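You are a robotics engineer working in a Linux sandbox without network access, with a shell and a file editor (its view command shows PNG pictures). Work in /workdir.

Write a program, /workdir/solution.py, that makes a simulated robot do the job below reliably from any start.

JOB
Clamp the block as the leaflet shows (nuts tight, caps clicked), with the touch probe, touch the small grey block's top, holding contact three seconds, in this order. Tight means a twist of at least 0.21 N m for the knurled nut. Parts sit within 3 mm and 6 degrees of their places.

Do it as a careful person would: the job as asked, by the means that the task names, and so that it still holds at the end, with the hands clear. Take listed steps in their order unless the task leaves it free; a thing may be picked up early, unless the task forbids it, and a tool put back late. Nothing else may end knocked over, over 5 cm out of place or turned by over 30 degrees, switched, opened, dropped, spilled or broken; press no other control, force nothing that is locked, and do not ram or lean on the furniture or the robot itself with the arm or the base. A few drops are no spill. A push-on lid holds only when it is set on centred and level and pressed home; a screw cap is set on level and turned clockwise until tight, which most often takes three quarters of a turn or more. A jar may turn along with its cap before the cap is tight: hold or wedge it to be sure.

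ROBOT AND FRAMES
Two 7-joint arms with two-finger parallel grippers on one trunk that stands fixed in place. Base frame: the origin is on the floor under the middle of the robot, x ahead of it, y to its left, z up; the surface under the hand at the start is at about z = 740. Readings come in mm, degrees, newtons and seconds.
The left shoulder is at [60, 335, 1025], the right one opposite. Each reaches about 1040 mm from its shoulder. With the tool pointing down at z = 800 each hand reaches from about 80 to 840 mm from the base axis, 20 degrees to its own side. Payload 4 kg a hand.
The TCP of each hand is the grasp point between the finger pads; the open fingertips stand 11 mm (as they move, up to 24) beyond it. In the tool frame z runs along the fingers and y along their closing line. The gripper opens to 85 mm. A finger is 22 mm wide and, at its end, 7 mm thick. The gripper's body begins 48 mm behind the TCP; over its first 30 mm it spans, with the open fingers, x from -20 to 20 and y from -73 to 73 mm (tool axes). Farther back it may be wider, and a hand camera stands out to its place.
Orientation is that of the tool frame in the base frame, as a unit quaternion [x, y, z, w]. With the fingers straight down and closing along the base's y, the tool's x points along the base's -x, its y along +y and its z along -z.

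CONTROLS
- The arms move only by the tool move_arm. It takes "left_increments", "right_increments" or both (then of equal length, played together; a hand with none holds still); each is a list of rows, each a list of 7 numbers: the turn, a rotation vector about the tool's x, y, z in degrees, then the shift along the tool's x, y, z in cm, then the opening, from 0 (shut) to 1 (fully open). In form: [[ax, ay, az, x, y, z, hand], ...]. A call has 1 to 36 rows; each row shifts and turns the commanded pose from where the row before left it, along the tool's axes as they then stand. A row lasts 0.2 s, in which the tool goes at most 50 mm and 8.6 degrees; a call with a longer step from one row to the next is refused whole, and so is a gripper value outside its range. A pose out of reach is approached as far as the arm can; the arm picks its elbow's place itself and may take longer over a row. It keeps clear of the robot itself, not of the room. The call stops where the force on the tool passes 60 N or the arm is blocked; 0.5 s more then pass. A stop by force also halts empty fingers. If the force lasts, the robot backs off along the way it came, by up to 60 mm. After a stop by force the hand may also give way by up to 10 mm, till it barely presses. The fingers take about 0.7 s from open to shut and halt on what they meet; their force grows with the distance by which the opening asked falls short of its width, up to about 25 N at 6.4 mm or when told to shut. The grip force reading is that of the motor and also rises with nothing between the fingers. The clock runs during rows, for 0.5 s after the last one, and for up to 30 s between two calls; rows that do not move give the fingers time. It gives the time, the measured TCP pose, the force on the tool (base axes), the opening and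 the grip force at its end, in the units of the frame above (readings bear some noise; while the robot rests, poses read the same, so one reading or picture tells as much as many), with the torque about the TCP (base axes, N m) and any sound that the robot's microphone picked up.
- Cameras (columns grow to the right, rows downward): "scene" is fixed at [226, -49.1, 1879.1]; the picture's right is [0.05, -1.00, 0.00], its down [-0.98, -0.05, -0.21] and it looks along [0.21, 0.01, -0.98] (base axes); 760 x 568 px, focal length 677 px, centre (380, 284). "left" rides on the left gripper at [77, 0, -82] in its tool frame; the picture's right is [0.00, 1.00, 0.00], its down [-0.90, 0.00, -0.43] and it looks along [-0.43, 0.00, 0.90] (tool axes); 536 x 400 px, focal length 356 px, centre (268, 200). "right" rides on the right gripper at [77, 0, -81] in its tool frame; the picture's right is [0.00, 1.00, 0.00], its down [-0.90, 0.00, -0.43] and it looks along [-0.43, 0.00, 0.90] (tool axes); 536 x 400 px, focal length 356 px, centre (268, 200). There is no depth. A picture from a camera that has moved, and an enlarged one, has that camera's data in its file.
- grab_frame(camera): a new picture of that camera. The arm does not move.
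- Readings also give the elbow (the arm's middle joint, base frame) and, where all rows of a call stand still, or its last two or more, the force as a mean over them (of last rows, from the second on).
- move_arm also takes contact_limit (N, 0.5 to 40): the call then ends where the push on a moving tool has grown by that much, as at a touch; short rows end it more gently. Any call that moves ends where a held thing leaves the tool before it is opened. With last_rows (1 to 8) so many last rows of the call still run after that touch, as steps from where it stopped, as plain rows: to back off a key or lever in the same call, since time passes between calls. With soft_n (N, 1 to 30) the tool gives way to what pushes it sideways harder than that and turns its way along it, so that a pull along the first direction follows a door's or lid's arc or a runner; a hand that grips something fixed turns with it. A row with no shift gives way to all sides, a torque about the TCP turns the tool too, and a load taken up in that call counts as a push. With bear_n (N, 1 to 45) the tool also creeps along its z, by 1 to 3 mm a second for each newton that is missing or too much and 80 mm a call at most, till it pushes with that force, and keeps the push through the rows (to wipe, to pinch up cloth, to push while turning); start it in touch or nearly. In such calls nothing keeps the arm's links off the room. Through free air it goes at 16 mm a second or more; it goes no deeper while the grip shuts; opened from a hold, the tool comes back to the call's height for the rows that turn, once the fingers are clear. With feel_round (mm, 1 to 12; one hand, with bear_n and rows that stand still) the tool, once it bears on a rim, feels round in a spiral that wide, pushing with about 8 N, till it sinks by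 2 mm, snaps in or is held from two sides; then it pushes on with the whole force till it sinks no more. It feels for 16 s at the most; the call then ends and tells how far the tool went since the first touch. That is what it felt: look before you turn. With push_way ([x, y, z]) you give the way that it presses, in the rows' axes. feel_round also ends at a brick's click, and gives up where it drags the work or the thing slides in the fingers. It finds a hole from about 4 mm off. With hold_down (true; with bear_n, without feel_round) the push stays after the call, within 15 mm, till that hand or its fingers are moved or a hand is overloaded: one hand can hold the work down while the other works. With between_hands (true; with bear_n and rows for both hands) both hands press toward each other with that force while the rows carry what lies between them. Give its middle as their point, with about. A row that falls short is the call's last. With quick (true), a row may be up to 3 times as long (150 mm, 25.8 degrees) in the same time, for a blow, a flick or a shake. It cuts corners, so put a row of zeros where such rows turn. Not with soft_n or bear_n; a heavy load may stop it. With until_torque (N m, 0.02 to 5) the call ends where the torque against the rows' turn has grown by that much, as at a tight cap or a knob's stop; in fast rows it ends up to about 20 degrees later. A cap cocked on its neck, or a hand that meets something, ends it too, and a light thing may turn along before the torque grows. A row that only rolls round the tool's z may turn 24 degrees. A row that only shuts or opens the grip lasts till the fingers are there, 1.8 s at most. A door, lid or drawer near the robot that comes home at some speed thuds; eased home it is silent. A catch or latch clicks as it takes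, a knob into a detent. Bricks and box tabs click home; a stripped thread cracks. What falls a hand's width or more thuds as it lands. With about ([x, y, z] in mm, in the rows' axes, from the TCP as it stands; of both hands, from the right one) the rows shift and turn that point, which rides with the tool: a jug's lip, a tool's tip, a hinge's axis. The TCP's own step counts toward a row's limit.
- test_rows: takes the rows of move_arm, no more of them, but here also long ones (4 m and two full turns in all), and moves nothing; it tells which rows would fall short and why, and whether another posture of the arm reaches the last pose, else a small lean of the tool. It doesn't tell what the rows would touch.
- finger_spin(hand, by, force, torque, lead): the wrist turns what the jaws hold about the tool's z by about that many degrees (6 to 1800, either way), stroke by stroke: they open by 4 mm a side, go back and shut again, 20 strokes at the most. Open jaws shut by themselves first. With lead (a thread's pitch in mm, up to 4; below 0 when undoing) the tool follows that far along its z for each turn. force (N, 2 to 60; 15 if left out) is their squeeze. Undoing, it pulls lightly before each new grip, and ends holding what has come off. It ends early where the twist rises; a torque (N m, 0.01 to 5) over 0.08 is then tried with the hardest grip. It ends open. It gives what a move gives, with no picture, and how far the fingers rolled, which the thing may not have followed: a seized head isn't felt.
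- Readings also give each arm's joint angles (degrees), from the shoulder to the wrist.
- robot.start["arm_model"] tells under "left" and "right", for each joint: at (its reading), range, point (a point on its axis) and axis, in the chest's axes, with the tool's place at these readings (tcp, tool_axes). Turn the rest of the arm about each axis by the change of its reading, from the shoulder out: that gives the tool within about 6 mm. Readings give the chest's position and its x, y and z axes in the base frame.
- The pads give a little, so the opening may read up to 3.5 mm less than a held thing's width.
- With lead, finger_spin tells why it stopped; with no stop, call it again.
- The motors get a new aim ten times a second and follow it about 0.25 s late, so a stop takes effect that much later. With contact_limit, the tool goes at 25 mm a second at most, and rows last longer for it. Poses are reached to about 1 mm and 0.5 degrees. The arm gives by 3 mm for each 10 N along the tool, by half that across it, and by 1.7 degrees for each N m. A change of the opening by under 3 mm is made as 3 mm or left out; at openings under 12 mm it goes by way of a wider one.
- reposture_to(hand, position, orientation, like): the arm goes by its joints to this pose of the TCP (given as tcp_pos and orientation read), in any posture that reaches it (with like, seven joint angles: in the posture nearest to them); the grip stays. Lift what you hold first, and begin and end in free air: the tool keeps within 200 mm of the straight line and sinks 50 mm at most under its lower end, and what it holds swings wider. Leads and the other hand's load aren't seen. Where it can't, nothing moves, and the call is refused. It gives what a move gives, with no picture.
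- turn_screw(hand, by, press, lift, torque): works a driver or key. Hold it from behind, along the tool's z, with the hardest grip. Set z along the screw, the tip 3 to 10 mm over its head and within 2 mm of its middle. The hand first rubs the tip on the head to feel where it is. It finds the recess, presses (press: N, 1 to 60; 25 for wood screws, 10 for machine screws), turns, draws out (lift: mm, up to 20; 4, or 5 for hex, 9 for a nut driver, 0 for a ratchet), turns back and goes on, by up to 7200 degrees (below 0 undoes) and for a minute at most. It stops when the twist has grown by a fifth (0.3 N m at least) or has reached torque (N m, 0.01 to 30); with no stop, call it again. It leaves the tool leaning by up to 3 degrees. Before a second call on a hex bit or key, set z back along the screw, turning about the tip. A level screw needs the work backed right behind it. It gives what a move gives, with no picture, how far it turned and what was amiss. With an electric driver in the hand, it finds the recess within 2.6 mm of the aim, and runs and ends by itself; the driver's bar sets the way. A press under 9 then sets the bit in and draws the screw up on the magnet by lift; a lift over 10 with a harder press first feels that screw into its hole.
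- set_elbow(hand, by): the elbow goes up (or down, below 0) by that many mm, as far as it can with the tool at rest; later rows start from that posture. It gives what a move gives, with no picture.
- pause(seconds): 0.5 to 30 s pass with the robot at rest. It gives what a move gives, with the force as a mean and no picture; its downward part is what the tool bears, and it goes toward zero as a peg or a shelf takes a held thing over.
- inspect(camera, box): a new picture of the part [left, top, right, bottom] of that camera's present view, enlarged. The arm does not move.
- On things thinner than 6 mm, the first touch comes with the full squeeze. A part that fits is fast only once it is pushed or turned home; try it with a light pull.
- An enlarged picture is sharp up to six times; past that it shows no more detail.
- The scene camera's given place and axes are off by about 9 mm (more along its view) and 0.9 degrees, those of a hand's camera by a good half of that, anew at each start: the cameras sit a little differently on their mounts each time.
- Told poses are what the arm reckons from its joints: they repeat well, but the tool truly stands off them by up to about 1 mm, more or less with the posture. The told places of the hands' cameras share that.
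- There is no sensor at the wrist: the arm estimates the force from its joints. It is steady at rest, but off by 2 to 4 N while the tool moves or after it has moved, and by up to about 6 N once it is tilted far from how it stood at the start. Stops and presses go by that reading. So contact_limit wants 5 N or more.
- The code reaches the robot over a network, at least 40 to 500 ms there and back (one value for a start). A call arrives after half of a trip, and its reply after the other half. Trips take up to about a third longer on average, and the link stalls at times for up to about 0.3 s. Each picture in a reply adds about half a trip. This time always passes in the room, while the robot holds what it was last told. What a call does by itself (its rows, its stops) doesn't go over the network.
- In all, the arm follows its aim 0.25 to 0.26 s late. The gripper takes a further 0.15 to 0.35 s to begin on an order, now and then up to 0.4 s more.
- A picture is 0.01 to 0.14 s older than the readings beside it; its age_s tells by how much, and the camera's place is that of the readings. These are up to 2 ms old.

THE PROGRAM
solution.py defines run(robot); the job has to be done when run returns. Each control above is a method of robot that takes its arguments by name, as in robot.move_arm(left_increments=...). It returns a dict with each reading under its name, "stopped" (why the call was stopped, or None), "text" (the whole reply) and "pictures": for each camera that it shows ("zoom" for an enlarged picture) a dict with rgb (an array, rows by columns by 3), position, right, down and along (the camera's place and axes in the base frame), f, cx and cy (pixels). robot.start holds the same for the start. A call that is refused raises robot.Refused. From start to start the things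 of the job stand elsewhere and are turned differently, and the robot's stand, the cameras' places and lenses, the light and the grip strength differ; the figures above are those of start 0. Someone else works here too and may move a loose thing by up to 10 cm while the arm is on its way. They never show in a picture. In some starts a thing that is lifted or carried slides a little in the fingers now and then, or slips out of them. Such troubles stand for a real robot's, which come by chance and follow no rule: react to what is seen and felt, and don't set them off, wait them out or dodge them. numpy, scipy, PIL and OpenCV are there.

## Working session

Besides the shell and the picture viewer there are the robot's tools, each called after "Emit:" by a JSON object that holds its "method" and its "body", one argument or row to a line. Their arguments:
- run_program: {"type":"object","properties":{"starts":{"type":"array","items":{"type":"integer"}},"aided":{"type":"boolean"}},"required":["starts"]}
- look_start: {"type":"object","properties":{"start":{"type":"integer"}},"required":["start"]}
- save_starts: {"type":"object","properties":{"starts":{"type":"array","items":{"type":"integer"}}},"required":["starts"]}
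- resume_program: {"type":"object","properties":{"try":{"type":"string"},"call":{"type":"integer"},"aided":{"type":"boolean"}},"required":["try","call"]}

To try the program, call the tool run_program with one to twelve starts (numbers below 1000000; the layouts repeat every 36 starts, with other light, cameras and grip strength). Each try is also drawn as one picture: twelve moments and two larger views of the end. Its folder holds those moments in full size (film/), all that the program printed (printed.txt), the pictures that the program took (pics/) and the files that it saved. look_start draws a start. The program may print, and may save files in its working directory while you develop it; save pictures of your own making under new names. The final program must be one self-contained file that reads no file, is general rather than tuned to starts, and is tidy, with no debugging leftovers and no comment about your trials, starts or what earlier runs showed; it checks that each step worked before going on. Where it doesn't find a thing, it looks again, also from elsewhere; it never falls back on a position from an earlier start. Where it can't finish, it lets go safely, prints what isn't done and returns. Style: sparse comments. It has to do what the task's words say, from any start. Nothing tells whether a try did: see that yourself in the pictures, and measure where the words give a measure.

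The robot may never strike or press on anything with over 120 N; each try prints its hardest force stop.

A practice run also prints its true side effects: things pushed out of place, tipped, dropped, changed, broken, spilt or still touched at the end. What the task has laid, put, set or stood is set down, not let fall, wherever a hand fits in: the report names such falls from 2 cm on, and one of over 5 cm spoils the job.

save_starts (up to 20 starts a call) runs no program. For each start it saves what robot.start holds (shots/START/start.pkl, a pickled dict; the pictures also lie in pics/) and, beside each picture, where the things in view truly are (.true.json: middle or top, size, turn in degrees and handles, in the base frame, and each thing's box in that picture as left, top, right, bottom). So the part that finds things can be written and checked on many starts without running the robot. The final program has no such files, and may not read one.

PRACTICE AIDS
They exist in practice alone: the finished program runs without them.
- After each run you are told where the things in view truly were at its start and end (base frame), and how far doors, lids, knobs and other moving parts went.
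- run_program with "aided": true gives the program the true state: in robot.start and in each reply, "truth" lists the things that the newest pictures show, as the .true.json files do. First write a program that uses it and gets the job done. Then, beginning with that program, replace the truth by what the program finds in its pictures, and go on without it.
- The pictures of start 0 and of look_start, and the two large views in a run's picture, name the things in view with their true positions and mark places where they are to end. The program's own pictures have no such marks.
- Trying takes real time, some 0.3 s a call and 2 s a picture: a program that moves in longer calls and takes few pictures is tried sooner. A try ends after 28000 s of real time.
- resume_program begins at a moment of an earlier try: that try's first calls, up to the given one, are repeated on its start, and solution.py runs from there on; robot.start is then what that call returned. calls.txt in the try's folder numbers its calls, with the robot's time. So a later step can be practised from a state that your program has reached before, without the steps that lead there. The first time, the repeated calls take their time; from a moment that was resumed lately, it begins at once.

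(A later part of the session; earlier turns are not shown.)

```bash
cd /workdir && cat src/m_job.py
```

```text
# ---------------------------------------------------------------- the job

THREAD_PITCH = 1.25
THREAD_LENGTH = 7.0
LEAST_TWIST, MOST_TWIST = 0.22, 0.4
STROKE = 96.0
NUT_OPENING = 42.0
CAP_BORE = 9.8
TOUCH_FORCE = 6.0
TOUCH_SECONDS = 4.0
DROPS = {PIN: 8.0, POST: 8.0, WASHER: 6.0}


class Seat(Thing):
    """Where a part goes; it has lead mm to travel after it meets the hole, the stud or the pins."""

    def __init__(self, shape, plate, place, lead, yaw=0):
        super().__init__(shape, plate @ pose(place, turn(Z, yaw)))
        self.lead, self.leeway, self.tried = lead, 3.5 if shape.turns else 10, False

    def skew(self, part):
        return turned(self.shape, part.pose, self.pose)

    def takes(self, part):
        """Whether a part is in this seat or has begun to go in; a strap may be askew on its stud."""
        if part.shape is not self.shape:
            return False
        off = (part.pose - self.pose)[:3, 3] if self.shape is STRAP else part.middle - self.middle
        square = part.tilt < 6 and self.skew(part) < 55 if self.shape is STRAP else self.skew(part) < self.leeway
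        return square and np.linalg.norm(off[:2]) < 2.2 and -2.5 < off[2] < self.lead - 2

    def holds(self, part):
        return self.takes(part) and self.skew(part) < self.leeway and part.middle[2] < self.middle[2] + 1.8


def leaflet(plate):
    """The leaflet's steps, each with its seats."""
    def on_studs(shape, z):
        return [Seat(shape, plate, (0, 2 * PITCH * way, z), STUD_HEIGHT - z, -90 * way) for way in (1, -1)]
    base = COPPER.height + 6
    washer = base + STRAP.height
    return [[Seat(PIN, plate, (x, y, -STEM_LENGTH), STEM_LENGTH) for x in (PITCH, -PITCH) for y in (PITCH, -PITCH)],
            on_studs(BUSH, 0),
            [Seat(COPPER, plate, (0, 0, 0), PIN.height - STEM_LENGTH, 90)],
            [Seat(BLOCK, plate, (0, 0, COPPER.height), PIN.height - STEM_LENGTH - COPPER.height, 90)],
            [Seat(POST, plate, (0, 3 * PITCH * way, -STEM_LENGTH), STEM_LENGTH) for way in (1, -1)],
            on_studs(STRAP, base), on_studs(WASHER, washer), on_studs(NUT, washer + WASHER.height),
            on_studs(CAP, STUD_HEIGHT - CAP_BORE)]


class Fitter(Handler):
    """Builds the fixture and probes the block."""

    def __init__(self, robot):
        super().__init__(robot)
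        self.touched, self.probe_home = False, None

    @cached_property
    def steps(self):
        return leaflet(self.bench.plate)

    def open_steps(self):
        steps = [[seat for seat in step if seat not in self.bench.built] for step in self.steps]
        return [step for step in steps if step]

    def in_the_way(self, seat):
        """Loose parts on the plate that must go before this seat is filled; pins and bushes may wait for their turn."""
        found = []
        for part in self.bench.parts:
            corners = apply(inverse(self.bench.plate), part.corners)
            on_plate = np.any((np.abs(corners[:, :2]) < (88, 123)).all(1))
            distance = np.linalg.norm((part.middle - seat.middle)[:2])
            waits = part.shape in (PIN, BUSH) and distance > 14 + part.shape.radius
            if on_plate and not waits:
                found.append(part)
        return sorted(found, key=lambda part: part.shape is seat.shape)

    def align(self, hop):
        """Brings the load over its seat; gives the tool pose that would seat it."""
        arm, seat = hop.arm, hop.end
        self.go(arm, shifted(goal(hop) @ inverse(arm.load.pose), (seat.lead + 20) * Z), step=25, rest=1)
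        self.check_load(arm)
        view = arm.look()
        note("built", [(thing.shape.name[-4:], round(float(judge(Thing(thing.shape, thing.pose), [Witness(view, thing.shape, thing.middle, 2)], self.bench.around(thing.middle, 60, [thing])).match), 2)) for thing in self.bench.built])  #dev
        held = Thing(seat.shape, arm.now @ arm.load.pose)
        strike([view], self.bench.around(seat.middle, 200, self.bench.furniture[:1]) + [held])
        error = plate_error(view, self.bench.plate)
        note("plate error", error)  #dev
        return shifted(goal(hop), 0 if error is None else error) @ inverse(arm.load.pose)

    def feed(self, arm, tool, lead, rise):
        """Lowers the load to rise mm over its seat, or till it is stopped; tells how far short it is."""
        for height, step, limit in ((lead - 4, 1.4, 7), (rise + 3, 3, 9), (rise or -1.5, 1, 7)):
            if tool[2, 3] + height < arm.aim[2, 3]:
                stopped = arm.glide(shifted(tool, height * Z), step=step, contact_limit=limit)
                note("feed", stopped, arm.now[:3, 3] - tool[:3, 3], arm.force)  #dev
                if stopped:
                    break
        return arm.now[2, 3] - tool[2, 3] - rise

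    def insert(self, hop):
        """Puts the load into its seat, by feel if it catches; gives the tool pose at which it is home."""
        arm, seat = hop.arm, hop.end
        play = {NUT: THREAD_LENGTH, CAP: 2}.get(seat.shape, 0) + 2.5
        for attempt in range(3):
            tool = self.align(hop)
            rise = max(hop.place.tool[2, 3] + hop.place.rise - tool[2, 3], 0) * (hop.place.rise > 0)
            self.go(arm, shifted(tool, (seat.lead + 5) * Z), step=6, rest=1)
            short = self.feed(arm, tool, seat.lead, rise)
            if short > play and attempt:
                arm.glide(rest=4, bear_n=10, feel_round=3, push_way=arm.down())
                note("felt", arm.now[:3, 3] - tool[:3, 3], arm.force, arm.reply["text"].splitlines()[-3:])  #dev
                tool = shifted(tool, (arm.now - tool)[:3, 3] * (1, 1, 0))
                short = self.feed(arm, tool, seat.lead, rise)
            if short < play:
                return tool
        raise Mishap(f"{seat.shape.name}: does not go in")

    def run_down(self, arm, tool):
        """Spins the nut till it is about down, or till the twist rises."""
        left = 360 * min((arm.now - tool)[2, 3], THREAD_LENGTH) / THREAD_PITCH
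        for _ in range(4):
            if left < STROKE:
                return
            stopped = arm.call("finger_spin", by=min(left, 1800), lead=THREAD_PITCH, torque=MOST_TWIST)
            note("spin", left, arm.now[:3, 3] - tool[:3, 3], arm.gap, arm.force, stopped or None, arm.reply["text"].splitlines()[-3:])  #dev
            arm.load, arm.opening = None, arm.gap
            left = 0 if stopped else left - arm.reply["fingers rolled"]
            self.go(arm, pose(tool[:3, 3] + 2 * Z, arm.aim[:3, :3]), step=2)

    def stroke(self, arm, tool, twist):
        """Turns the nut clockwise with a new, hard grip; True if it resisted with that twist."""
        arm.load = None
        arm.glide(gap=NUT_OPENING)
        back = min(145 - STROKE - arm.angles()[5], 0)
        centred = pose(tool[:3, 3], arm.aim[:3, :3])
        self.go(arm, centred, centred @ pose(rot=turn(Z, back)), step=2, degrees=20)
        arm.glide(gap=0)
        stopped = arm.glide(arm.aim @ pose(rot=turn(Z, STROKE)), degrees=17, until_torque=twist)
        note("stroke", twist, round(back), round(arm.angles()[5]), arm.now[:3, 3] - tool[:3, 3], arm.gap, arm.force, arm.reply[arm.side + "_ft_torque"], (stopped or "")[:60])  #dev
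        return "torque" in (stopped or "")

    def tighten(self, arm, tool):
        """Turns the nut till it has twice resisted with the twist asked for, and then some more for a margin."""
        self.run_down(arm, tool)
        felt = 0
        for _ in range(16):
            felt += self.stroke(arm, tool, LEAST_TWIST)
            if felt == 2:
                for _ in range(3):
                    self.stroke(arm, tool, MOST_TWIST)
                return True
        return False

    def click(self, arm):
        """Presses the cap harder and harder till it is heard to snap on."""
        for force in (12, 20, 28):
            if "snap" not in arm.heard:
                arm.glide(rest=8, bear_n=force)
                note("press", arm.now[:3, 3], arm.force)  #dev
        return "snap" in arm.heard

    def finish(self, hop, tool):
        """Fastens a nut or a cap, lets go and looks whether the part sits right."""
        arm, seat = hop.arm, hop.end
        fast = self.tighten(arm, tool) if seat.shape is NUT else seat.shape is not CAP or self.click(arm) or seat.tried
        seat.tried = True
        self.let_go(arm, max(hop.place.opening, arm.gap))
        view = arm.look(seat.middle, seat.shape.radius + 12)
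        others = self.bench.around(seat.middle, 60)
        seen = refine(seat, [view], others, slack=(0.6, 0.6, 3, 0, 0, 3))
        judge(seen, [Witness(view, seat.shape, seen.middle, 2)], others)
        note("confirm", seen, seen.middle - seat.middle, fast, show=([view], [seen], seat.middle, seat.shape.radius + 10))  #dev
        if not (fast and seen.match > FAIR_MATCH[seat.shape] and seat.holds(seen)):
            seen = self.examine(FAMILY[seat.shape], seat.middle, seat)
            if not (fast and seen and seat.holds(seen)):
                raise Mishap(f"{seat.shape.name}: not home")
            self.bench.parts.remove(seen)
        self.bench.built.append(seat)

    def settle(self, seat, part):
        """Finishes a part that is found on its stud or in its hole."""
        if seat.holds(part) and seat.shape not in (NUT, CAP):
            self.bench.parts.remove(part)
            self.bench.built.append(seat)
            return
        stance = Stance(seat, self.bench, self.arms, [part], plumb=seat.shape is not STRAP)
        hop = best_hop(Stance(part, self.bench, self.arms, [part]) if seat.shape is STRAP else stance, stance)
        if not hop.arm:
            self.put_aside([part])
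            return
        arm, off = hop.arm, part.middle - hop.start.middle
        self.grasp(hop._replace(start=part, pick=hop.pick._replace(tool=shifted(hop.pick.tool, off))))
        tool = seat.pose @ inverse(arm.load.pose) if seat.shape is STRAP else shifted(arm.now, -off[2] * Z)
        self.go(arm, shifted(tool, (arm.now - tool)[2, 3] * Z), step=1.5, degrees=1.5)
        arm.heard = ""
        if self.feed(arm, tool, seat.lead, 0) > 2.5 and seat.shape not in (NUT, CAP):
            raise Mishap(f"{seat.shape.name}: stuck")
        self.finish(hop, tool)

    def strap_is_straight(self, nut):
        """Looks at the strap under a nut's seat; one that was knocked askew counts as loose again."""
        seat = next(seat for seat in self.bench.built if seat.shape is STRAP and apart(seat.pose, nut.pose)[0] < PITCH)
        views, others = self.close_views(seat.middle, 55, 2), self.bench.around(seat.middle, 60, [seat])
        witnesses = [Witness(view, STRAP, seat.middle, 25, 2.0) for view in views]
        swung = [judge(Thing(STRAP, seat.pose @ pose(rot=turn(Z, yaw))), witnesses, others)
                 for yaw in range(-51, 52, 3)]
        seen = refine(likeliest(swung)[0], views, others, slack=(1, 1, 0, 0, 0, 3))
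        note("strap", seen, seat.skew(seen), likeliest(swung)[0], show=(views, [seen], seat.middle, 60))  #dev
        if seat.skew(seen) > 1.5 * seat.leeway:
            self.bench.built.remove(seat)
            self.bench.parts.append(seen)
        return seat in self.bench.built

    def fill(self, seat):
        """One move toward filling an empty seat."""
        found = self.in_the_way(seat)
        if len(found) > 1 or found and found[0].shape is not seat.shape:
            self.put_aside(found[:1])
            return
        hop = self.last_hop(found or self.loose(seat.shape), seat, drop=DROPS.get(seat.shape, 1.0),
                            plumb=seat.shape in (BUSH, WASHER, NUT, CAP))
        if hop and (seat.shape is not NUT or self.strap_is_straight(seat)):
            self.pick(hop)
            self.travel(hop.arm, hop.place.tool)
            hop.arm.heard = ""
            self.finish(hop, self.insert(hop))

    def build(self):
        """One move toward the leaflet's next step; True once all are done."""
        for step in self.open_steps()[:1]:
            begun = [(seat, part) for seat in step for part in self.bench.parts if seat.takes(part)]
            if begun:
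                self.settle(*begun[0])
            elif any(part.shape is step[0].shape for part in self.bench.parts):
                self.fill(step[0])
            else:
                self.loose(step[0].shape)
        return not self.open_steps()

    def hold_contact(self, arm, tool):
        """Lowers the probe's tip onto the block and keeps it there; False if the contact did not last."""
        if arm.glide(shifted(tool, 6 * Z), step=2, contact_limit=8):
            return False
        free = arm.bearing(1.0)
        arm.glide(shifted(tool, -5 * Z), step=1, contact_limit=6)
        note("touch", arm.now[:3, 3] - tool[:3, 3], free, arm.force)  #dev
        if abs(arm.now[2, 3] - tool[2, 3]) > 4:
            return False
        for _ in range(12):
            if arm.bearing(0.5) > free + TOUCH_FORCE:
                forces = [arm.bearing(TOUCH_SECONDS / 4) for _ in range(4)]
                note("held", arm.now[:3, 3] - tool[:3, 3], free, forces, show=([arm.look()], [Thing(PROBE, arm.now @ arm.load.pose)], None, 0))  #dev
                return min(forces) > free + 0.6 * TOUCH_FORCE and arm.gap > EMPTY_GAP
            self.go(arm, shifted(arm.aim, -0.8 * Z))
        return False

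    def probe(self):
        """One move toward touching the block's top; True once that is done."""
        if self.touched:
            return True
        parts = self.loose(PROBE)
        self.probe_home = self.probe_home or parts[0]
        hop = self.last_hop(parts, Seat(PROBE, self.bench.plate, (0, 0, COPPER.height + BLOCK.height), 5))
        if hop:
            self.pick(hop)
            self.travel(hop.arm, hop.place.tool)
            self.touched = any(self.hold_contact(hop.arm, self.align(hop)) for _ in range(3))
            self.go(hop.arm, shifted(hop.arm.aim, 15 * Z), step=5)
            self.set_down(hop._replace(place=hop.pick))
        return self.touched

    def put_back(self):
        """One move toward having the probe where it lay; True once it is there."""
        part, home = self.loose(PROBE)[0], self.probe_home
        if np.linalg.norm(part.middle - home.middle) < 25 and angle(part.pose[:3, 2], home.pose[:3, 2]) < 18:
            return True
        hop = self.last_hop([part], home, drop=3.0)
        if hop:
            self.move(hop)
        return False

    def persist(self, action):
        """Repeats an action until it says that it is done, for as long as the work gets on."""
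        moves, mishaps, built, last = 0, 0, 0, "no headway"
        while moves < 30 and mishaps < 9:
            try:
                self.recover()
                if self.stale:
                    self.search()
                if action():
                    return
            except (Mishap, ValueError, IndexError) as mishap:
                note("MISHAP", mishap, "" if isinstance(mishap, Mishap) else __import__("traceback").format_exc())  #dev
                print(f"Setback: {mishap}")
                mishaps, last = mishaps + 1, mishap
            moves += 1
            if self.bench and len(self.bench.built) > built:
                moves, mishaps, built = 0, 0, len(self.bench.built)
                checkpoint(self)  #dev
        raise Mishap(last)

    def withdraw(self):
        """Sets down what a hand still holds and takes the hands away from the work."""
        for _ in range(3):
            try:
                self.recover()
                if self.busy:
                    self.park(self.busy)
                return
            except (Mishap, ValueError, IndexError) as mishap:
                print(f"While taking the hands away: {mishap}")

    def not_done(self):
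        steps = [f"{len(step)} x {step[0].shape.name}" for step in self.open_steps()] if self.bench else ["the fixture"]
        return steps + ["the touch with the probe"] * (not self.touched) or ["putting the probe back"]


def run(robot):
    fitter = Fitter(robot)
    try:
        for action in (fitter.survey, fitter.build, fitter.probe, fitter.put_back):
            fitter.persist(action)
            checkpoint(fitter)  #dev
    except Mishap as mishap:
        print(f"Not done: {', '.join(fitter.not_done())} ({mishap})")
    fitter.withdraw()
```

```bash
cd /workdir && cat src/j_plan.py
```

```text
# ---------------------------------------------------------------- grips and plans

BANDS = {PIN: (15, 35, 16), POST: (15.5, 26.2, 19), BUSH: (0.5, 10.9, 17.6), WASHER: (0.4, 3.6, 22.6),
         NUT: (6, 15.4, 30.4), CAP: (0, 13, 16), PROBE: (48, 72, 25.4)}
LYING = {BLOCK: [turn(X, 105.8), turn(Y, 125.5)], STRAP: [turn(Y, -90), turn(X, 90), turn(X, 180)],
         COPPER: [], WASHER: []}
MARGINS = ((1, 5.0), (2.5, 2.0), (6, 0.0))
ODD_TILTS = (0, -20, 20, -40, 40, -51, 51)
HOP_COST = 10.0
TRAVEL_Z = BENCH_Z + 80

Grip = namedtuple("Grip", "tool width cost firm", defaults=[0.0, True])
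Hold = namedtuple("Hold", "cost tool opening rise")
Hop = namedtuple("Hop", "cost arm grip start pick end place")
NO_HOP = Hop(np.inf, *[None] * 6)


def grip_at(point, depth, width, tilt=0, yaw=0, cost=0.0, roll=0, aside=0):
    """A way to hold a shape: the pads close on point, which lies depth behind their tips and aside of their middle."""
    rot = turn(Z, yaw) @ turn(X, roll) @ turn(Y, tilt) @ downward(0)
    return Grip(pose(point + rot @ (aside, 0, depth - fingertip(width)), rot), width, cost + abs(aside) / 12)


def round_grips(shape):
    """Grips across the round part of a shape; they cost less the more of it lies well inside the pads."""
    low, high, width = BANDS[shape]
    axis = np.linspace(low, high, 20)[:, None] * Z
    for tilt, depth, aside in itertools.product(range(-165, 181, 15), np.arange(-4, 11) * 1.2, range(-9, 10, 3)):
        grip = grip_at(axis.mean(0), depth, width, tilt, aside=aside)
        x, _, z = apply(inverse(grip.tool), axis).T
        inside = np.minimum(PAD_WIDTH / 2 - np.abs(x), fingertip(width) - z)
        contact = np.mean(inside > 0) * (high - low)
        head = apply(inverse(grip.tool), shape.pieces[-1].corners)
        if shape is PROBE and (depth < 8 or np.abs(head[:, 0]).min() < 23):
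            continue
        if contact > min(5, 0.75 * (high - low)) and inside.max() > 2.5:
            lacking, shallow = max(min(high - low, 14) - contact, 0), max(6 - inside.max(), 0)
            yield grip._replace(cost=grip.cost + 0.4 * lacking + 1.3 * shallow)


def flat_grips(shape, width, points, depths, tilts, yaws, roll=0):
    """Grips on two opposite faces, where the pads bear well enough and the hand is clear of the shape."""
    surface = np.concatenate([piece.face_samples(1.2)[:, :3] for piece in shape.solids])
    hand = np.r_[fingers(width + 5).edges[:, :3], BODY_POINTS[BODY_POINTS[:, 2] > -125]]
    for point, depth, tilt, yaw in itertools.product(points, depths, tilts, yaws):
        grip = grip_at(point, depth, width, tilt, yaw, roll=roll)
        x, y, z = apply(inverse(grip.tool), surface).T
        under = (np.abs(x) < PAD_WIDTH / 2) & (z < fingertip(width))
        area = 1.2 ** 2 * min(np.sum(under & (np.abs(y - side * width / 2) < 0.15)) for side in (-1, 1))
        if area > 25 and shape.distance(apply(grip.tool, hand)).min() > 1.5:
            lever = np.linalg.norm(point - shape.middle)
            yield grip._replace(cost=4 + width / 8 + 2.5 * shape.radius / area + lever / 8)


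@lru_cache(maxsize=None)
def grips(shape):
    if shape in BANDS:
        return list(round_grips(shape))
    if shape is COPPER:
        return [grip_at((x, 0, 6), 5, 52, cost=abs(x) / 8) for x in range(-30, 31, 10)]
    steep = [tilt for tilt in range(-165, 181, 15) if abs(tilt) > 30]
    if shape is STRAP:
        points, depths = [np.array([x, 0, 5.9]) for x in (-28, -12, 0)], (-3.5, 0, 3.5)
        return [*(grip_at((x, 0, 11.8), 9.8 - abs(tilt) / 7, 22, tilt, yaw, abs(x + 4) / 8 + abs(tilt) / 10)
                  for x in (-28, -16, -4, 8) for tilt in range(-30, 31, 15) for yaw in (0, 180)),
                *flat_grips(shape, 22, points, depths, steep, (0, 180)),
                *flat_grips(shape, 12, points, depths, range(0, 360, 15), (0, 180), 90),
                *flat_grips(shape, 78, [np.array([-7, 0, 2])], (2,), (0, 90, 180, 270), (90, 270))]
    return [grip for yaw, width in ((0, 20), (90, 40))
            for grip in (*(grip_at(58 * Z, 27, width, tilt, yaw, yaw / 30) for tilt in range(-30, 31, 15)),
                         *flat_grips(shape, width, (24 * Z, 32 * Z, 40 * Z), (6, 12), steep, (yaw,)))]


def pinches(part):
    """Ways to take a part between the pads as it happens to lie; they cost less where the pads meet it squarely."""
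    surface = np.concatenate([piece.face_samples(part.shape.radius / 12) for piece in part.shape.solids])
    ways = itertools.product(range(0, 360, 10), ODD_TILTS, range(-9, 7, 3), (0, -6, 6))
    for yaw, tilt, depth, aside in ways:
        across = turn(Z, yaw) @ Y
        extent = (part.corners - part.middle) @ across
        width = min(round(np.ptp(extent)), 70)
        grip = grip_at(part.middle + across * (extent.min() + extent.max()) / 2, depth, width, tilt, yaw, aside=aside)
        tool = inverse(part.pose) @ grip.tool
        x, y, z = apply(inverse(tool), surface[:, :3]).T
        under = (np.abs(x) < PAD_WIDTH / 2 - 1.5) & (z < fingertip(width) - 2)
        if width < 70 and under.sum() > 8:
            y, facing = y[under], surface[under, 3:] @ tool[:3, 1]
            square = min(facing[y > y.max() - 1].max(), -facing[y < y.min() + 1].min())
            if square > 0.75:
                yield Grip(tool, width, grip.cost + width / 6 + (6 - depth) / 2 + 40 * (1 - square), False)


def presses(part):
    """Ways to set the shut fingertips on a part's top."""
    top = Relief([part], Grid(part.middle[:2] - 90, part.middle[:2] + 90, 1.0))
    offsets = np.r_[[0 * Z], 3 * circle(8), 6 * circle(8)]
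    for yaw, tilt, off in itertools.product(range(0, 360, 15), ODD_TILTS, offsets):
        tool = grip_at(part.middle + off, 0, 0, tilt, yaw).tool
        tool = shifted(tool, -top.above(apply(tool, finger_points(0))) * Z)
        yield Grip(inverse(part.pose) @ tool, 0, np.linalg.norm(off) / 3 + abs(tilt) / 10, False)


@lru_cache(maxsize=None)
def symmetries(shape):
    """The motions that leave a shape as it was, as far as a grip can tell."""
    count = 24 if shape in BANDS else shape.turns
    rolls = [pose(rot=turn(Z, 360 * k / count)) for k in range(count)]
    flip = pose(shape.height * Z, turn(Y, 180))
    return np.array(rolls + [flip @ roll for roll in rolls if shape in (BUSH, WASHER)])


@lru_cache(maxsize=None)
def finger_points(width):
    """Points on the fingers as they close on that width from a little wider."""
    closed, opened = (fingers(gap).edges[:, :3] for gap in (width, width + 5))
    points = np.r_[closed[closed[:, 2] > fingertip(width) - 8], opened + (fingertip(width) - fingertip(width + 5)) * Z]
    near = points[:, 2] > fingertip(width) - 14
    return np.r_[points[near], points[~near][::2]]


BODY_POINTS = np.r_[HAND_BODY.edges[:, :3], HAND_BODY.faces[:, :3]]
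BODY_POINTS = np.r_[BODY_POINTS[BODY_POINTS[:, 2] > -125], BODY_POINTS[BODY_POINTS[:, 2] <= -125][::4]]


def placed(tools, points):
    """The points at each of several poses."""
    return points @ tools[:, :3, :3].transpose(0, 2, 1) + tools[:, None, :3, 3]


def squared(thing):
    """The pose of a round thing rolled so that its y is level."""
    if thing.shape not in BANDS:
        return thing.pose
    axis = thing.pose[:3, 2]
    y = unit(np.cross(Z, axis)) if abs(axis[2]) < 0.9999 else unit(np.cross(axis, X))
    return pose(thing.pose[:3, 3], np.c_[np.cross(y, axis), y, axis])


class Stance:
    """A part at rest, with the cost of each way to hold it there.

    It may be let go up to drop mm higher where the fingers lack room; with plumb only a straight, centred grip will do.
    ways gives grips and poses of the part in place of its shape's own grips and symmetries.
    """

    def __init__(self, thing, bench, arms, but=(), drop=1.0, plumb=False, ways=None):
        self.thing, self.drop = thing, drop
        self.grips, self.poses = ways or (grips(thing.shape), squared(thing) @ symmetries(thing.shape))
        tools = self.poses @ np.array([grip.tool for grip in self.grips])[:, None]
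        tilt = np.degrees(np.arccos(np.clip(-tools[..., 2, 2], -1, 1)))
        slant = np.degrees(np.arcsin(np.clip(np.abs(tools[..., 2, 1]), 0, 1)))
        off = np.linalg.norm((tools[..., :3, 3] - thing.middle)[..., :2], axis=-1)
        usable = (tilt < 3) & (off < 1) if plumb else (tilt < 67) & (slant < 32)
        tools, raised = tools[usable], tools[usable]
        raised[:, 2, 3] = np.maximum(raised[:, 2, 3] + 60, TRAVEL_Z + 45)
        self.costs = {arm: np.full(usable.shape, np.inf) for arm in arms}
        for arm in arms if usable.any() else []:
            strain = np.maximum(arm.chain.strain(tools), arm.chain.strain(raised))
            again = sum(3.0 * (np.abs(tools[:, :3, 1] @ line) > 0.9) + 2.0 * (arm is other)
                        for other, line in thing.failed)
            self.costs[arm][usable] = strain + (tilt[usable] / 25) ** 2 + slant[usable] / 6 + again
        self.bench, self.but, self.rooms = bench, but, {}

    @cached_property
    def reliefs(self):
        fine, coarse = (self.bench.relief(self.thing.middle, reach, step, self.but)
                        for reach, step in ((130, 1.0), (400, 4.0)))
        return [fine.widened(margin) for margin, _ in MARGINS], coarse.widened(8)

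    def room(self, index):
        """For each roll of a grip: the cost of tight room, the room beside the fingers and the height to let go at."""
        if index not in self.rooms:
            fine, coarse = self.reliefs
            rolls = np.nonzero(np.isfinite(np.min([cost[index] for cost in self.costs.values()], 0)))[0]
            tools = self.poses[rolls] @ self.grips[index].tool
            pads = placed(tools, finger_points(self.grips[index].width))
            body = 7 - coarse.above(placed(tools, BODY_POINTS))
            table = np.full((len(self.poses), 3), np.inf)
            for relief, (margin, cost) in zip(fine, MARGINS):
                spare = relief.above(pads)
                rise = np.maximum(np.maximum(0.8 - spare, body), 0)
                cost = np.where(rise <= self.drop, cost + 0.7 * rise + ramp(spare, 2.0, 0.8), np.inf)
                better = cost < table[rolls, 0]
                table[rolls[better]] = np.c_[cost, np.full(len(cost), margin), rise][better]
            self.rooms[index] = table
        return self.rooms[index]

    def hold(self, arm, index):
        room = self.room(index)
        roll = np.argmin(self.costs[arm][index] + room[:, 0])
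        return Hold(self.costs[arm][index, roll] + room[roll, 0], self.poses[roll] @ self.grips[index].tool,
                    self.grips[index].width + 4 + 1.2 * room[roll, 1], room[roll, 2])


def best_hop(start, end, limit=np.inf):
    """The easiest way for one hand to take a part from one stance to another."""
    bounds = [(bound + start.grips[index].cost + HOP_COST, arm, index) for arm in start.costs
              for index, bound in enumerate(start.costs[arm].min(1) + end.costs[arm].min(1)) if bound < np.inf]
    best = NO_HOP
    for bound, arm, index in sorted(bounds, key=lambda entry: entry[0]):
        if bound >= min(best.cost, limit):
            break
        pick = start.hold(arm, index)
        if pick.cost < np.inf:
            place, grip = end.hold(arm, index), start.grips[index]
            cost = pick.cost + place.cost + grip.cost + HOP_COST
            if cost < best.cost:
                best = Hop(cost, arm, grip, start.thing, pick, end.thing, place)
    return best


def resting(shape, spot, rot):
    where = pose(rot=rot)
    thing = Thing(shape, where)
    return Thing(shape, shifted(where, np.r_[spot - thing.middle[:2], BENCH_Z - thing.corners[:, 2].min()]))


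def rests(bench, arms, part):
    """Other stances for a part, on free places of the bench."""
    shape = part.shape
    upright = range(0, 360 // shape.turns, 45) if shape.turns else [0]
    ways = [turn(Z, yaw) for yaw in upright if shape is not PROBE]
    if shape in BANDS or part.tilt > 40:
        ways += [turn(Z, yaw) @ rot for rot in LYING.get(shape, [turn(Y, 90)]) for yaw in range(0, 360, 45)]
    things = [resting(shape, spot, rot) for spot in bench.free_spots(part) for rot in ways]
    drop = 6.0 if shape in (POST, BUSH, WASHER, NUT, CAP) else 1.0
    return [Stance(thing, bench, arms, [part], drop) for thing in things
            if np.linalg.norm(thing.middle - part.middle) > 20 or turned(shape, thing.pose, part.pose) > 25]


def rests_as_held(bench, arms, part, ways):
    """Stances for a part on free places of the bench, tilted as it is, for the given grips."""
    stances = []
    for spot in bench.free_spots(part):
        things = [resting(part.shape, spot, turn(Z, yaw) @ part.pose[:3, :3]) for yaw in range(0, 360, 30)]
        poses = np.array([thing.pose for thing in things])
        stances.append(Stance(things[0], bench, arms, [part], 15.0, ways=(ways, poses)))
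    return stances


def slides(bench, part, gain):
    """Places to slide a part to, where it gains that much in room and nearness to the middle; the best first."""
    relief = bench.relief(part.middle, 180, 1.0, [part])
    room = ndimage.distance_transform_edt(relief.heights < part.corners[:, 2].min() + 2.5)

    def worth(thing):
        nearest = room[tuple(relief.grid.cell(thing.corners).astype(int).T)].min()
        return min(nearest, 25) - 0.1 * np.linalg.norm(thing.middle - bench.hub) - 0.3 * max(relief.under(thing), 0)
    floor, ends = min(relief.under(part), 0) - 1.5, []
    for way in circle(24):
        line = (part.moved(way * far) for far in range(4, 45, 4))
        track = list(itertools.takewhile(lambda thing: relief.under(thing) > floor, line))
        ends += track[2:][-1:]
    return sorted((end for end in ends if worth(end) > worth(part) + gain), key=worth, reverse=True)


def goal(hop):
    """The pose in which a hop leaves its part."""
    return hop.place.tool @ inverse(hop.pick.tool) @ hop.start.pose


def cheapest(hops):
    return min(hops, key=lambda hop: hop.cost, default=NO_HOP)


def plan(bench, arms, part, end, limit):
    """The first hop of a part's easiest way to a stance, with the cost of the whole way, if that is under limit."""
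    start = Stance(part, bench, arms, [part])
    best = best_hop(start, end, limit)
    limit = min(limit, best.cost)
    vias = rests(bench, arms, part) if limit > 2 * HOP_COST + 2 else []
    firsts = [best_hop(start, via, limit - HOP_COST) for via in vias]
    lasts = [best_hop(via, end, limit - HOP_COST) for via in vias]
    routes = [(first.cost + last.cost + HOP_COST * (one is not other), one, first, other, last)
              for one, first in zip(vias, firsts) for other, last in zip(vias, lasts)]
    for _, one, first, other, last in sorted(routes, key=lambda route: route[0]):
        cost = first.cost + last.cost
        if one is not other:
            cost += best_hop(one, other, limit - cost).cost if cost + HOP_COST < limit else np.inf
        if cost < limit:
            best, limit = first._replace(cost=cost), cost
    return best
```

```bash
cd /workdir && grep -n -i -E "MISHAP|thud|survey|search|examine|gone" runs/031_start728/log.txt | cut -c1-330; sed -n 325,340p runs/031_start728/calls.txt | cut -c1-250; ls runs/031_start728
```

```text
2:49 84/107/23 survey [<plate [594.5, -238.4, 747.0] t0 h90 m0.46>, <probe [706.5, -161.4, 768.6] t77 h65 m0.52>, <clamp [774.7, -166.4, 749.9] t0 h-98 m0.71>, <clamp [390.5, -46.6, 746.0] t0 h-162 m0.85>, <washer [664.5, 196.4, 767.1] t0 h-59 m0.82>, <washer [664.6, 150.2, 767.1] t0 h-95 m0.82>, <post [807.1, -20.6, 753.4] t0 h
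3:55 111/153/40 examine [ 723.81 -186.68  775.  ] <block [728.3, -206.4, 770.9] t0 h92 m0.28> [37, 36, 36] [n001]
4:62 143/176/41 examine [585.81 116.32 754.  ] <post [586.9, 120.2, 751.2] t55 h-90 m0.75> [37, 36, 36] [n002]
5:68 150/184/42 examine [477.81 206.32 747.  ] <cap [478.6, 206.2, 748.1] t0 h-33 m0.70> [36, 37, 36] [n003]
6:74 160/192/43 examine [501.81  56.32 747.  ] <cap [501.5, 55.2, 748.1] t0 h-4 m0.71> [36, 37, 37] [n004]
7:81 175/203/44 examine [ 594.5  -238.35  747.  ] <plate [595.6, -239.5, 754.8] t0 h90 m0.63> [36, 38, 37] [n005]
17:103 218/248/55 examine [ 706.49 -161.4   768.58] <probe [657.0, -214.5, 794.8] t39 h178 m-0.09> [37, 36, 36] [n009]
18:103 218/248/55 MISHAP touch probe: not where it was  
21:155 306/310/64 examine [ 494.66 -175.19  760.21] <probe [494.2, -174.8, 759.0] t90 h-25 m0.52> [36, 38, 37] [n011]
22:155 306/310/64 search [<clamp [774.7, -166.4, 749.9] t0 h-98 m0.64>, <clamp [390.5, -46.6, 746.0] t0 h-162 m0.78>, <washer [664.5, 196.4, 767.1] t0 h-59 m0.75>, <washer [664.6, 150.2, 767.1] t0 h-95 m0.78>, <post [807.1, -20.6, 753.4] t0 h173 m0.76>, <bush [625.8, 133.9, 763.8] t0 h105 m0.72>, <bush [583.6, 337.2, 745.8] t0 h
123:334 590/578/82    >> heard: thud 
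204:481 839/798/95 examine [405.81   9.66 742.  ] <washer [405.1, 9.5, 742.1] t0 h153 m0.49> [36, 37, 36] [n058]
216:508 880/834/97 examine [645.86 -90.68 783.8 ] <washer [646.0, -89.9, 783.9] t0 h-117 m0.50> [37, 36, 36] [n062]
287:669 1454/1305/106 examine [501.53  55.17 748.06] <cap [537.3, 61.9, 787.5] t42 h-178 m-0.61> [37, 36, 36] [n077]
288:669 1454/1305/106 MISHAP spatter cap: the fingers did not close on it  
290:714 1518/1355/107 gone <probe [494.2, -174.8, 759.0] t90 h-25 m-0.42> 
292:721 1534/1368/110 examine [ 489.05 -137.26  756.8 ] <probe [489.4, -136.8, 756.0] t84 h-56 m0.57> [36, 37, 37] [n079]
293:727 1542/1374/111 examine [468.81 -27.68 747.  ] <cap [470.0, -26.6, 748.1] t0 h39 m0.71> [37, 38, 36] [n080]
294:727 1542/1375/112 search [<probe [489.4, -136.8, 756.0] t84 h-56 m0.57>, <cap [470.0, -26.6, 748.1] t0 h39 m0.71>] {} 
321:792 1644/1457/114 examine [ 489.44 -136.79  755.98] <probe [490.3, -137.5, 756.0] t85 h-56 m0.59> [37, 37, 36] [n088]
325 577.1 s move_arm
326 578.1 s move_arm
327 578.2 s inspect
328 581.6 s move_arm
329 581.7 s inspect
330 582.9 s move_arm
331 585.6 s move_arm
332 586.9 s move_arm
333 588.4 s move_arm
334 589.7 s move_arm
335 593.0 s move_arm
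336 594.0 s move_arm
337 594.2 s inspect
338 594.6 s grab_frame
339 596.4 s move_arm
340 598.5 s move_arm
c190.pkl
c210.pkl
c230.pkl
c251.pkl
c272.pkl
c307.pkl
c327.pkl
c347.pkl
c369.pkl
c390.pkl
c411.pkl
c440.pkl
c461.pkl
c508.pkl
c563.pkl
c632.pkl
c653.pkl
c747.pkl
c792.pkl
c81.pkl
calls.txt
film
film.png
log.txt
n
pics
printed.txt
solution.py
```

```bash
cd /workdir && cat src/h_arm.py; grep -n -i -E "MISHAP|thud|hop|set down|load" runs/031_start572/log.txt | tail -40 | cut -c1-260
```

```text
# ---------------------------------------------------------------- arms

class Mishap(Exception):
    """A step did not go as meant; the work can go on from a new look."""


class Chain:
    """An arm as shoulder, elbow and wrist, with the elbow straight up.

    Its angles are the wrist's bearing, the bends of shoulder and elbow, and the wrist's twist, bend and roll.
    """

    def __init__(self, start, side):
        model = start["arm_model"][side]
        shoulder, elbow, wrist = np.array(model["point"])[[1, 3, 5]]
        links = np.array([elbow - shoulder, wrist - elbow, model["tcp"] - wrist])
        axes = np.array(model["axis"])
        self.shoulder = apply(pose(start["chest position"], np.array(start["chest axes"]).T), shoulder)
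        self.upper, self.fore, self.hand = np.linalg.norm(links, axis=1)
        self.signs = np.sign([axes[0, 2], 1, 1, axes[4] @ links[1], 1, axes[6] @ links[2]])

    def angles(self, tools):
        tools = np.reshape(tools, (-1, 4, 4))
        wrist = tools[:, :3, 3] - self.hand * tools[:, :3, 2] - self.shoulder
        reach, bearing = np.linalg.norm(wrist, axis=1), np.arctan2(wrist[:, 1], wrist[:, 0])
        bend = np.arccos(np.clip((reach ** 2 - self.upper ** 2 - self.fore ** 2) / (2 * self.upper * self.fore), -1, 1))
        lift = np.arctan2(self.fore * np.sin(bend), self.upper + self.fore * np.cos(bend))
        lean = np.arccos(wrist[:, 2] / reach) - lift
        rot = Rotation.from_euler("ZY", np.c_[bearing, lean + bend]).inv().as_matrix() @ tools[:, :3, :3]
        return np.degrees(np.c_[bearing, lean, bend, np.arctan2(rot[:, 1, 2], rot[:, 0, 2]),
                                np.arccos(np.clip(rot[:, 2, 2], -1, 1)), np.arctan2(-rot[:, 2, 1], rot[:, 2, 0])])

    def joints(self, tool):
        return np.insert(self.angles(tool)[0] * self.signs, 2, 0)

    def strain(self, tools):
        """How awkward each pose is for the arm; infinite where it is out of reach."""
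        angles, inward = self.angles(tools), -np.sign(self.shoulder[1])
        elbow, twist, bend, roll = np.abs(angles[:, 2:]).T
        across = inward * np.reshape(tools, (-1, 4, 4))[:, 1, 3]
        within = ((inward * angles[:, 0] < 80) & (elbow > 13) & (elbow < 135) & (twist < 115)
                  & (bend > 12) & (bend < 108) & (roll < 152) & (across < 240))
        return np.where(within, 2 * ramp(elbow, 35, 13) + 2 * ramp(bend, 30, 12) + ramp(twist, 45, 115)
                        + (roll / 120) ** 2 + 3 * ramp(across, 80, 240), np.inf)

    @staticmethod
    def turning(first, last, shares):
        """The tool's rotations on the way between two sets of angles."""
        a = first + np.outer(shares, last - first)
        rot = Rotation.from_euler("ZY", np.c_[a[:, 0], a[:, 1] + a[:, 2]], degrees=True)
        return (rot * Rotation.from_euler("ZYZ", a[:, 3:] + [0, 0, 180], degrees=True)).as_matrix()


def waypoints(start, targets, step, degrees):
    path = [start]
    for target in targets:
        origin = path[-1]
        distance, rotation = apart(origin, target)
        count = max(1, int(np.ceil(max(distance / step, rotation / degrees))))
        path += [blend(origin, target, (i + 1) / count) for i in range(count)]
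    return path


def looking(point, distance, yaw=0.0, lean=0.0):
    """The tool pose whose camera sees point from that distance, leaning toward the heading yaw."""
    rot = turn(Z, yaw) @ turn(Y, lean - CAMERA_TILT) @ downward(0) @ MOUNT[:3, :3]
    return pose(point - distance * rot[:, 2], rot) @ inverse(MOUNT)


class Arm:
    """One arm with its hand camera. Its poses are given in the frame that its pictures agree on."""

    def __init__(self, robot, side):
        self.robot, self.side = robot, side
        self.sign = 1 if side == "left" else -1
        self.chain = Chain(robot.start, side)
        self.lens = robot.start["pictures"][side]
        self.fix, self.shift, self.levers = np.eye(4), np.zeros(3), []
        self.mat = mat_tone(self.lens["rgb"])
        self.read(robot.start)
        self.resync()
        self.locate(View(self.lens))
        self.opening = min(self.gap, FULL_GAP)
        self.settled, self.missed, self.load, self.heard = True, (0, 0), None, ""

    def read(self, reply):
        def get(name):
            return np.array(reply[f"{self.side}_{name}"], float)
        self.reply = reply
        self.told = pose(get("tcp_pos"), Rotation.from_quat(get("orientation")).as_matrix())
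        self.force, self.gap = get("contact_force"), float(get("finger_gap"))

    def send(self, control, **options):
        """Runs a control; returns why it was stopped, or None."""
        try:
            self.read(getattr(self.robot, control)(**options))
        except self.robot.Refused as refusal:
            raise Mishap(f"{control} was refused: {refusal}")
        self.heard += "".join(line for line in self.reply["text"].splitlines() if line.startswith("heard"))
        return self.reply["stopped"]

    def call(self, control, **options):
        """Runs a control that leaves the arm wherever it ends."""
        stopped = self.send(control, hand=self.side, **options)
        self.resync()
        return stopped

    def bearing(self, seconds):
        """The mean upward force on the tool over a time at rest."""
        self.send("pause", seconds=seconds)
        return self.force[2]

    def angles(self):
        """The chain's angles, with the wrist's roll counted as far as it is truly wound."""
        angles, roll = self.chain.angles(self.aim)[0], self.reply[f"{self.side}_joint angles"][6] * self.chain.signs[5]
        return np.r_[angles[:5], roll + wrap(angles[5] - roll)]

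    def locate(self, view):
        """Splits the camera's told place, seen from the TCP, into its mount and a level bias of the readings."""
        self.levers.append(np.c_[self.told[:3, :3], X, Y, (view.told - self.told)[:3, 3]])
        rows = np.concatenate(self.levers + [0.2 * np.eye(6)[3:5]])
        fit = np.linalg.lstsq(rows[:, :5], rows[:, 5], rcond=None)[0]
        self.mount, self.bias = pose(fit[:3], MOUNT[:3, :3]), np.r_[fit[3:], 0]

    @property
    def offset(self):
        return self.shift + self.bias

    @property
    def now(self):
        return shifted(self.told, self.offset)

    @property
    def aim(self):
        return shifted(self.told_aim, self.offset)

    def resync(self):
        self.told_aim = self.told.copy()

    def down(self):
        """Straight down, in the tool's axes."""
        return (-Z @ self.now[:3, :3]).tolist()

    def on_track(self):
        return self.missed[0] < 6 and self.missed[1] < 1.5

    def glide(self, *targets, step=45.0, degrees=8.0, gap=None, rest=0, **options):
        """Moves in straight lines through targets; returns why it was stopped, or None."""
        if gap is not None:
            self.opening = float(np.clip(gap, 0, FULL_GAP))
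        path = waypoints(self.aim, targets or [self.aim], step, degrees)
        path += [path[-1]] * rest
        steps = [inverse(a) @ b for a, b in zip(path, path[1:])]
        rows = [[*map(float, to_rotvec(m[:3, :3])), *map(float, m[:3, 3] / 10), self.opening / FULL_GAP] for m in steps]
        self.settled = rest > 0 or not targets
        for first in range(0, len(rows), 36):
            stopped = self.send("move_arm", **{f"{self.side}_increments": rows[first:first + 36]}, **options)
            self.told_aim = shifted(path[min(first + 36, len(rows))], -self.offset)
            if self.load and (self.gap < EMPTY_GAP or "left the tool" in (stopped or "")):
                self.resync()
                raise Mishap(f"{self.load.shape.name}: slipped out of the hand")
            if stopped:
                self.resync()
                return stopped
        if "bear_n" in options:
            self.resync()
        elif rest and not options:
            self.missed = apart(self.told, self.told_aim)
            self.told_aim = blend(self.told_aim, self.told, 0.7 if self.on_track() else 1.0)
        return None

    def reposture(self, target):
        told = shifted(target, -self.offset)
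        self.call("reposture_to", position=told[:3, 3].tolist(), like=self.chain.joints(target).tolist(),
                  orientation=Rotation.from_matrix(told[:3, :3]).as_quat().tolist())
        self.settled = False

    def camera(self):
        """A blank view from the hand's camera, for telling what would be seen where."""
        told = shifted(self.told, self.bias) @ self.mount
        blank = dict(self.lens, position=told[:3, 3], right=told[:3, 0], down=told[:3, 1], along=told[:3, 2])
        return View(blank, self.fix, self.shift)

    def look(self, point=None, radius=0.0):
        """A picture from the hand's camera, enlarged round point if one is given."""
        if not self.settled:
            self.glide()
        if point is None:
            picture = self.robot.grab_frame(camera=self.side)["pictures"][self.side]
        else:
            whole = self.camera()
            half = np.clip(radius * whole.scale(point) / whole.size[1], 1 / 12, 0.5) * whole.size
            middle = np.clip(whole.project(point), half, whole.size - half)
            box = [int(round(v)) for v in (*(middle - half), *(middle + half))]
            picture = self.robot.inspect(camera=self.side, box=box)["pictures"]["zoom"]
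        view = View(picture)
        view.gap = self.gap
        self.locate(view)
        return self.adopt(view)

    def adopt(self, view):
        """Gives a view what is known of this camera, and masks the fingers in it."""
        view.correct(self.fix, self.shift)
        view.mat = self.mat
        view.free[:] = 1
        strike([view], [Thing(fingers(round(view.gap, 1)), shifted(view.told @ inverse(self.mount), self.shift))], 3)
        return view
109:320 540/537/95 load 0.69 0.69 [ 0.09 -0.23 -0.19] [ 0.01  0.   -0.03] 51.8 [n035]
117:330 552/553/96 hop 10.6 right grip 0 c0.0 <block [718.1, -115.0, 771.0] t0 h89 m0.41> (c0.4 yaw89 tilt0 open31 rise0.0) -> <block [595.3, 31.3, 795.0] t0 h90 m1.00> (c0.2 yaw90 tilt0 open31 rise0.0) 
121:340 565/566/96 load 0.3 0.41 [-0.19  0.33  6.51] [-0.08 -0.24  0.06] 20.2 [n038]
127:347 574/576/96 load 0.43 0.43 [ 0.58 -0.04 -0.16] [0.01 0.65 0.  ] 20.2 [n039]
135:356 596/601/97 load 0.34 0.46 [0.12 0.22 5.18] [-0.05 -0.89  0.05] 20.2 [n040]
143:366 607/613/99 hop 13.0 left grip 0 c0.9 <post [721.0, 223.8, 753.4] t0 h-142 m0.76> (c0.0 yaw-14 tilt0 open30 rise0.0) -> <post [595.2, 136.3, 756.4] t0 h0 m1.00> (c0.1 yaw-59 tilt0 open30 rise0.0) 
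147:377 626/626/99 load 0.59 0.59 [-0.2   0.01 -0.01] [ 0.04 -0.23  0.  ] 18.7 [n043]
155:387 637/636/100 hop 12.1 left grip 0 c1.7 <post [695.7, 155.5, 753.4] t0 h-111 m0.77> (c0.3 yaw-14 tilt0 open30 rise0.0) -> <post [595.3, -73.7, 756.4] t0 h0 m1.00> (c0.1 yaw-75 tilt0 open30 rise0.0) 
159:397 652/648/101 load 0.51 0.51 [-0.02 -0.12  0.06] [ 0.02 -0.25  0.  ] 18.7 [n046]
167:407 664/657/101 hop 13.8 right grip 0 c0.0 <clamp [717.8, -227.6, 746.0] t0 h-37 m0.75> (c0.1 yaw-37 tilt0 open33 rise0.0) -> <clamp [595.3, 108.3, 775.9] t0 h-89 m1.00> (c1.6 yaw-89 tilt0 open33 rise0.0) 
171:418 682/672/102 load 0.67 0.67 [-0.64 -0.06  0.23] [-0.01  0.23  0.01] 22.0 [n049]
179:428 696/684/102 hop 11.7 right grip 0 c0.0 <clamp [397.3, -222.3, 746.0] t0 h-53 m0.78> (c1.4 yaw-53 tilt0 open33 rise0.0) -> <clamp [595.3, -45.7, 775.9] t0 h90 m1.00> (c0.3 yaw90 tilt0 open33 rise0.0) 
183:438 712/699/103 load 0.67 0.67 [-0.31  0.14  0.17] [ 0.01  0.3  -0.06] 22.0 [n052]
191:448 725/712/104 hop 17.6 left grip 0 c0.0 <washer [614.3, 202.5, 767.1] t0 h83 m0.79> (c2.0 yaw-14 tilt0 open30 rise0.0) -> <washer [595.3, 101.3, 783.8] t0 h0 m1.00> (c3.6 yaw-45 tilt0 open34 rise3.6) 
195:459 742/728/104 load 0.65 0.65 [ 0.88  0.04 -0.16] [ 0.  -0.5 -0. ] 22.0 [n055]
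203:469 754/741/105 hop 15.5 left grip 0 c0.0 <washer [614.0, 248.0, 767.1] t0 h81 m0.85> (c2.0 yaw-14 tilt0 open30 rise0.0) -> <washer [595.3, -38.7, 783.8] t0 h0 m1.00> (c3.5 yaw-45 tilt0 open34 rise3.6) 
207:479 766/754/105 load 0.71 0.71 [ 1.43 -0.03 -0.04] [-0.   -0.43 -0.  ] 22.0 [n058]
216:493 783/774/107 hop 10.3 left grip 0 c0.0 <nut [425.2, 163.3, 748.1] t0 h-169 m0.70> (c0.3 yaw-30 tilt0 open42 rise0.0) -> <nut [595.3, 101.3, 793.8] t0 h0 m1.00> (c0.0 yaw-30 tilt0 open42 rise0.0) 
220:503 797/789/107 load 0.74 0.74 [-0.52 -0.05  0.38] [ 0.    0.32 -0.  ] 28.8 [n062]
237:543 1012/980/110 hop 45.8 left grip 90 c1.9 <nut [560.9, 174.0, 756.7] t123 h94 m0.51> (c5.6 yaw94 tilt33 open37 rise0.8) -> <nut [395.3, 45.7, 755.2] t90 h-45 m1.00> (c0.0 yaw-45 tilt0 open42 rise0.0) 
241:553 1035/998/110 load 0.72 0.72 [-0.01 -0.09  0.19] [-0.   -0.5   0.01] 28.8 [n065]
242:555 1039/1001/110 set down None [-0.2  -0.2   0.12] [-1.1 -0.7  0.4] 
244:564 1051/1012/112 hop 30.2 right grip 45 c0.2 <nut [394.9, 45.9, 755.2] t89 h-44 m0.63> (c4.7 yaw135 tilt44 open42 rise0.0) -> <nut [395.3, 45.7, 748.0] t0 h0 m1.00> (c3.3 yaw105 tilt45 open42 rise0.0) 
248:574 1074/1029/112 load 0.61 0.61 [0.32 0.02 0.06] [ 0.   -0.22  0.  ] 28.8 [n068]
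249:576 1078/1032/112 set down None [-0.54 -0.09  1.31] [1.8 0.6 5.4] 
251:583 1090/1041/113 hop 10.0 right grip 0 c0.0 <nut [395.3, 45.7, 748.0] t0 h16 m1.00> (c0.0 yaw44 tilt0 open42 rise0.0) -> <nut [595.3, -38.7, 793.8] t0 h0 m1.00> (c0.0 yaw29 tilt0 open42 rise0.0) 
255:590 1101/1048/113 MISHAP knurled nut: slipped out of the hand  
260:642 1196/1149/153 hop 51.2 right grip 119 c1.8 <nut [347.0, 92.1, 748.1] t179 h-32 m0.73> (c7.6 yaw149 tilt59 open42 rise0.0) -> <nut [395.3, 45.7, 755.2] t90 h-135 m1.00> (c1.4 yaw44 tilt29 open42 rise0.0) 
264:652 1222/1168/153 load 0.44 0.44 [0.63 0.21 0.47] [ 0.   -0.52  0.  ] 29.5 [n074]
265:654 1226/1171/153 set down None [-0.    0.31  0.7 ] [-1.5 -1.5  2.4] 
267:663 1237/1182/155 hop 30.3 left grip 45 c0.2 <nut [395.5, 46.4, 755.3] t89 h-135 m0.56> (c3.3 yaw-135 tilt44 open42 rise0.0) -> <nut [395.3, 45.7, 748.0] t0 h0 m1.00> (c4.8 yaw59 tilt45 open42 rise0.0) 
271:672 1262/1199/155 MISHAP knurled nut: slipped out of the hand  
273:673 1263/1200/155    >> heard: thud 
294:894 1687/1625/311 MISHAP knurled nut: not found  
309:1041 1963/1925/414 MISHAP knurled nut: not found  
323:1180 2228/2200/509 MISHAP knurled nut: not found  
337:1324 2513/2482/607 MISHAP knurled nut: not found  
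351:1463 2776/2786/706 MISHAP knurled nut: not found  
365:1603 3056/3100/810 MISHAP knurled nut: not found  
380:1749 3335/3416/920 MISHAP knurled nut: not found  
```

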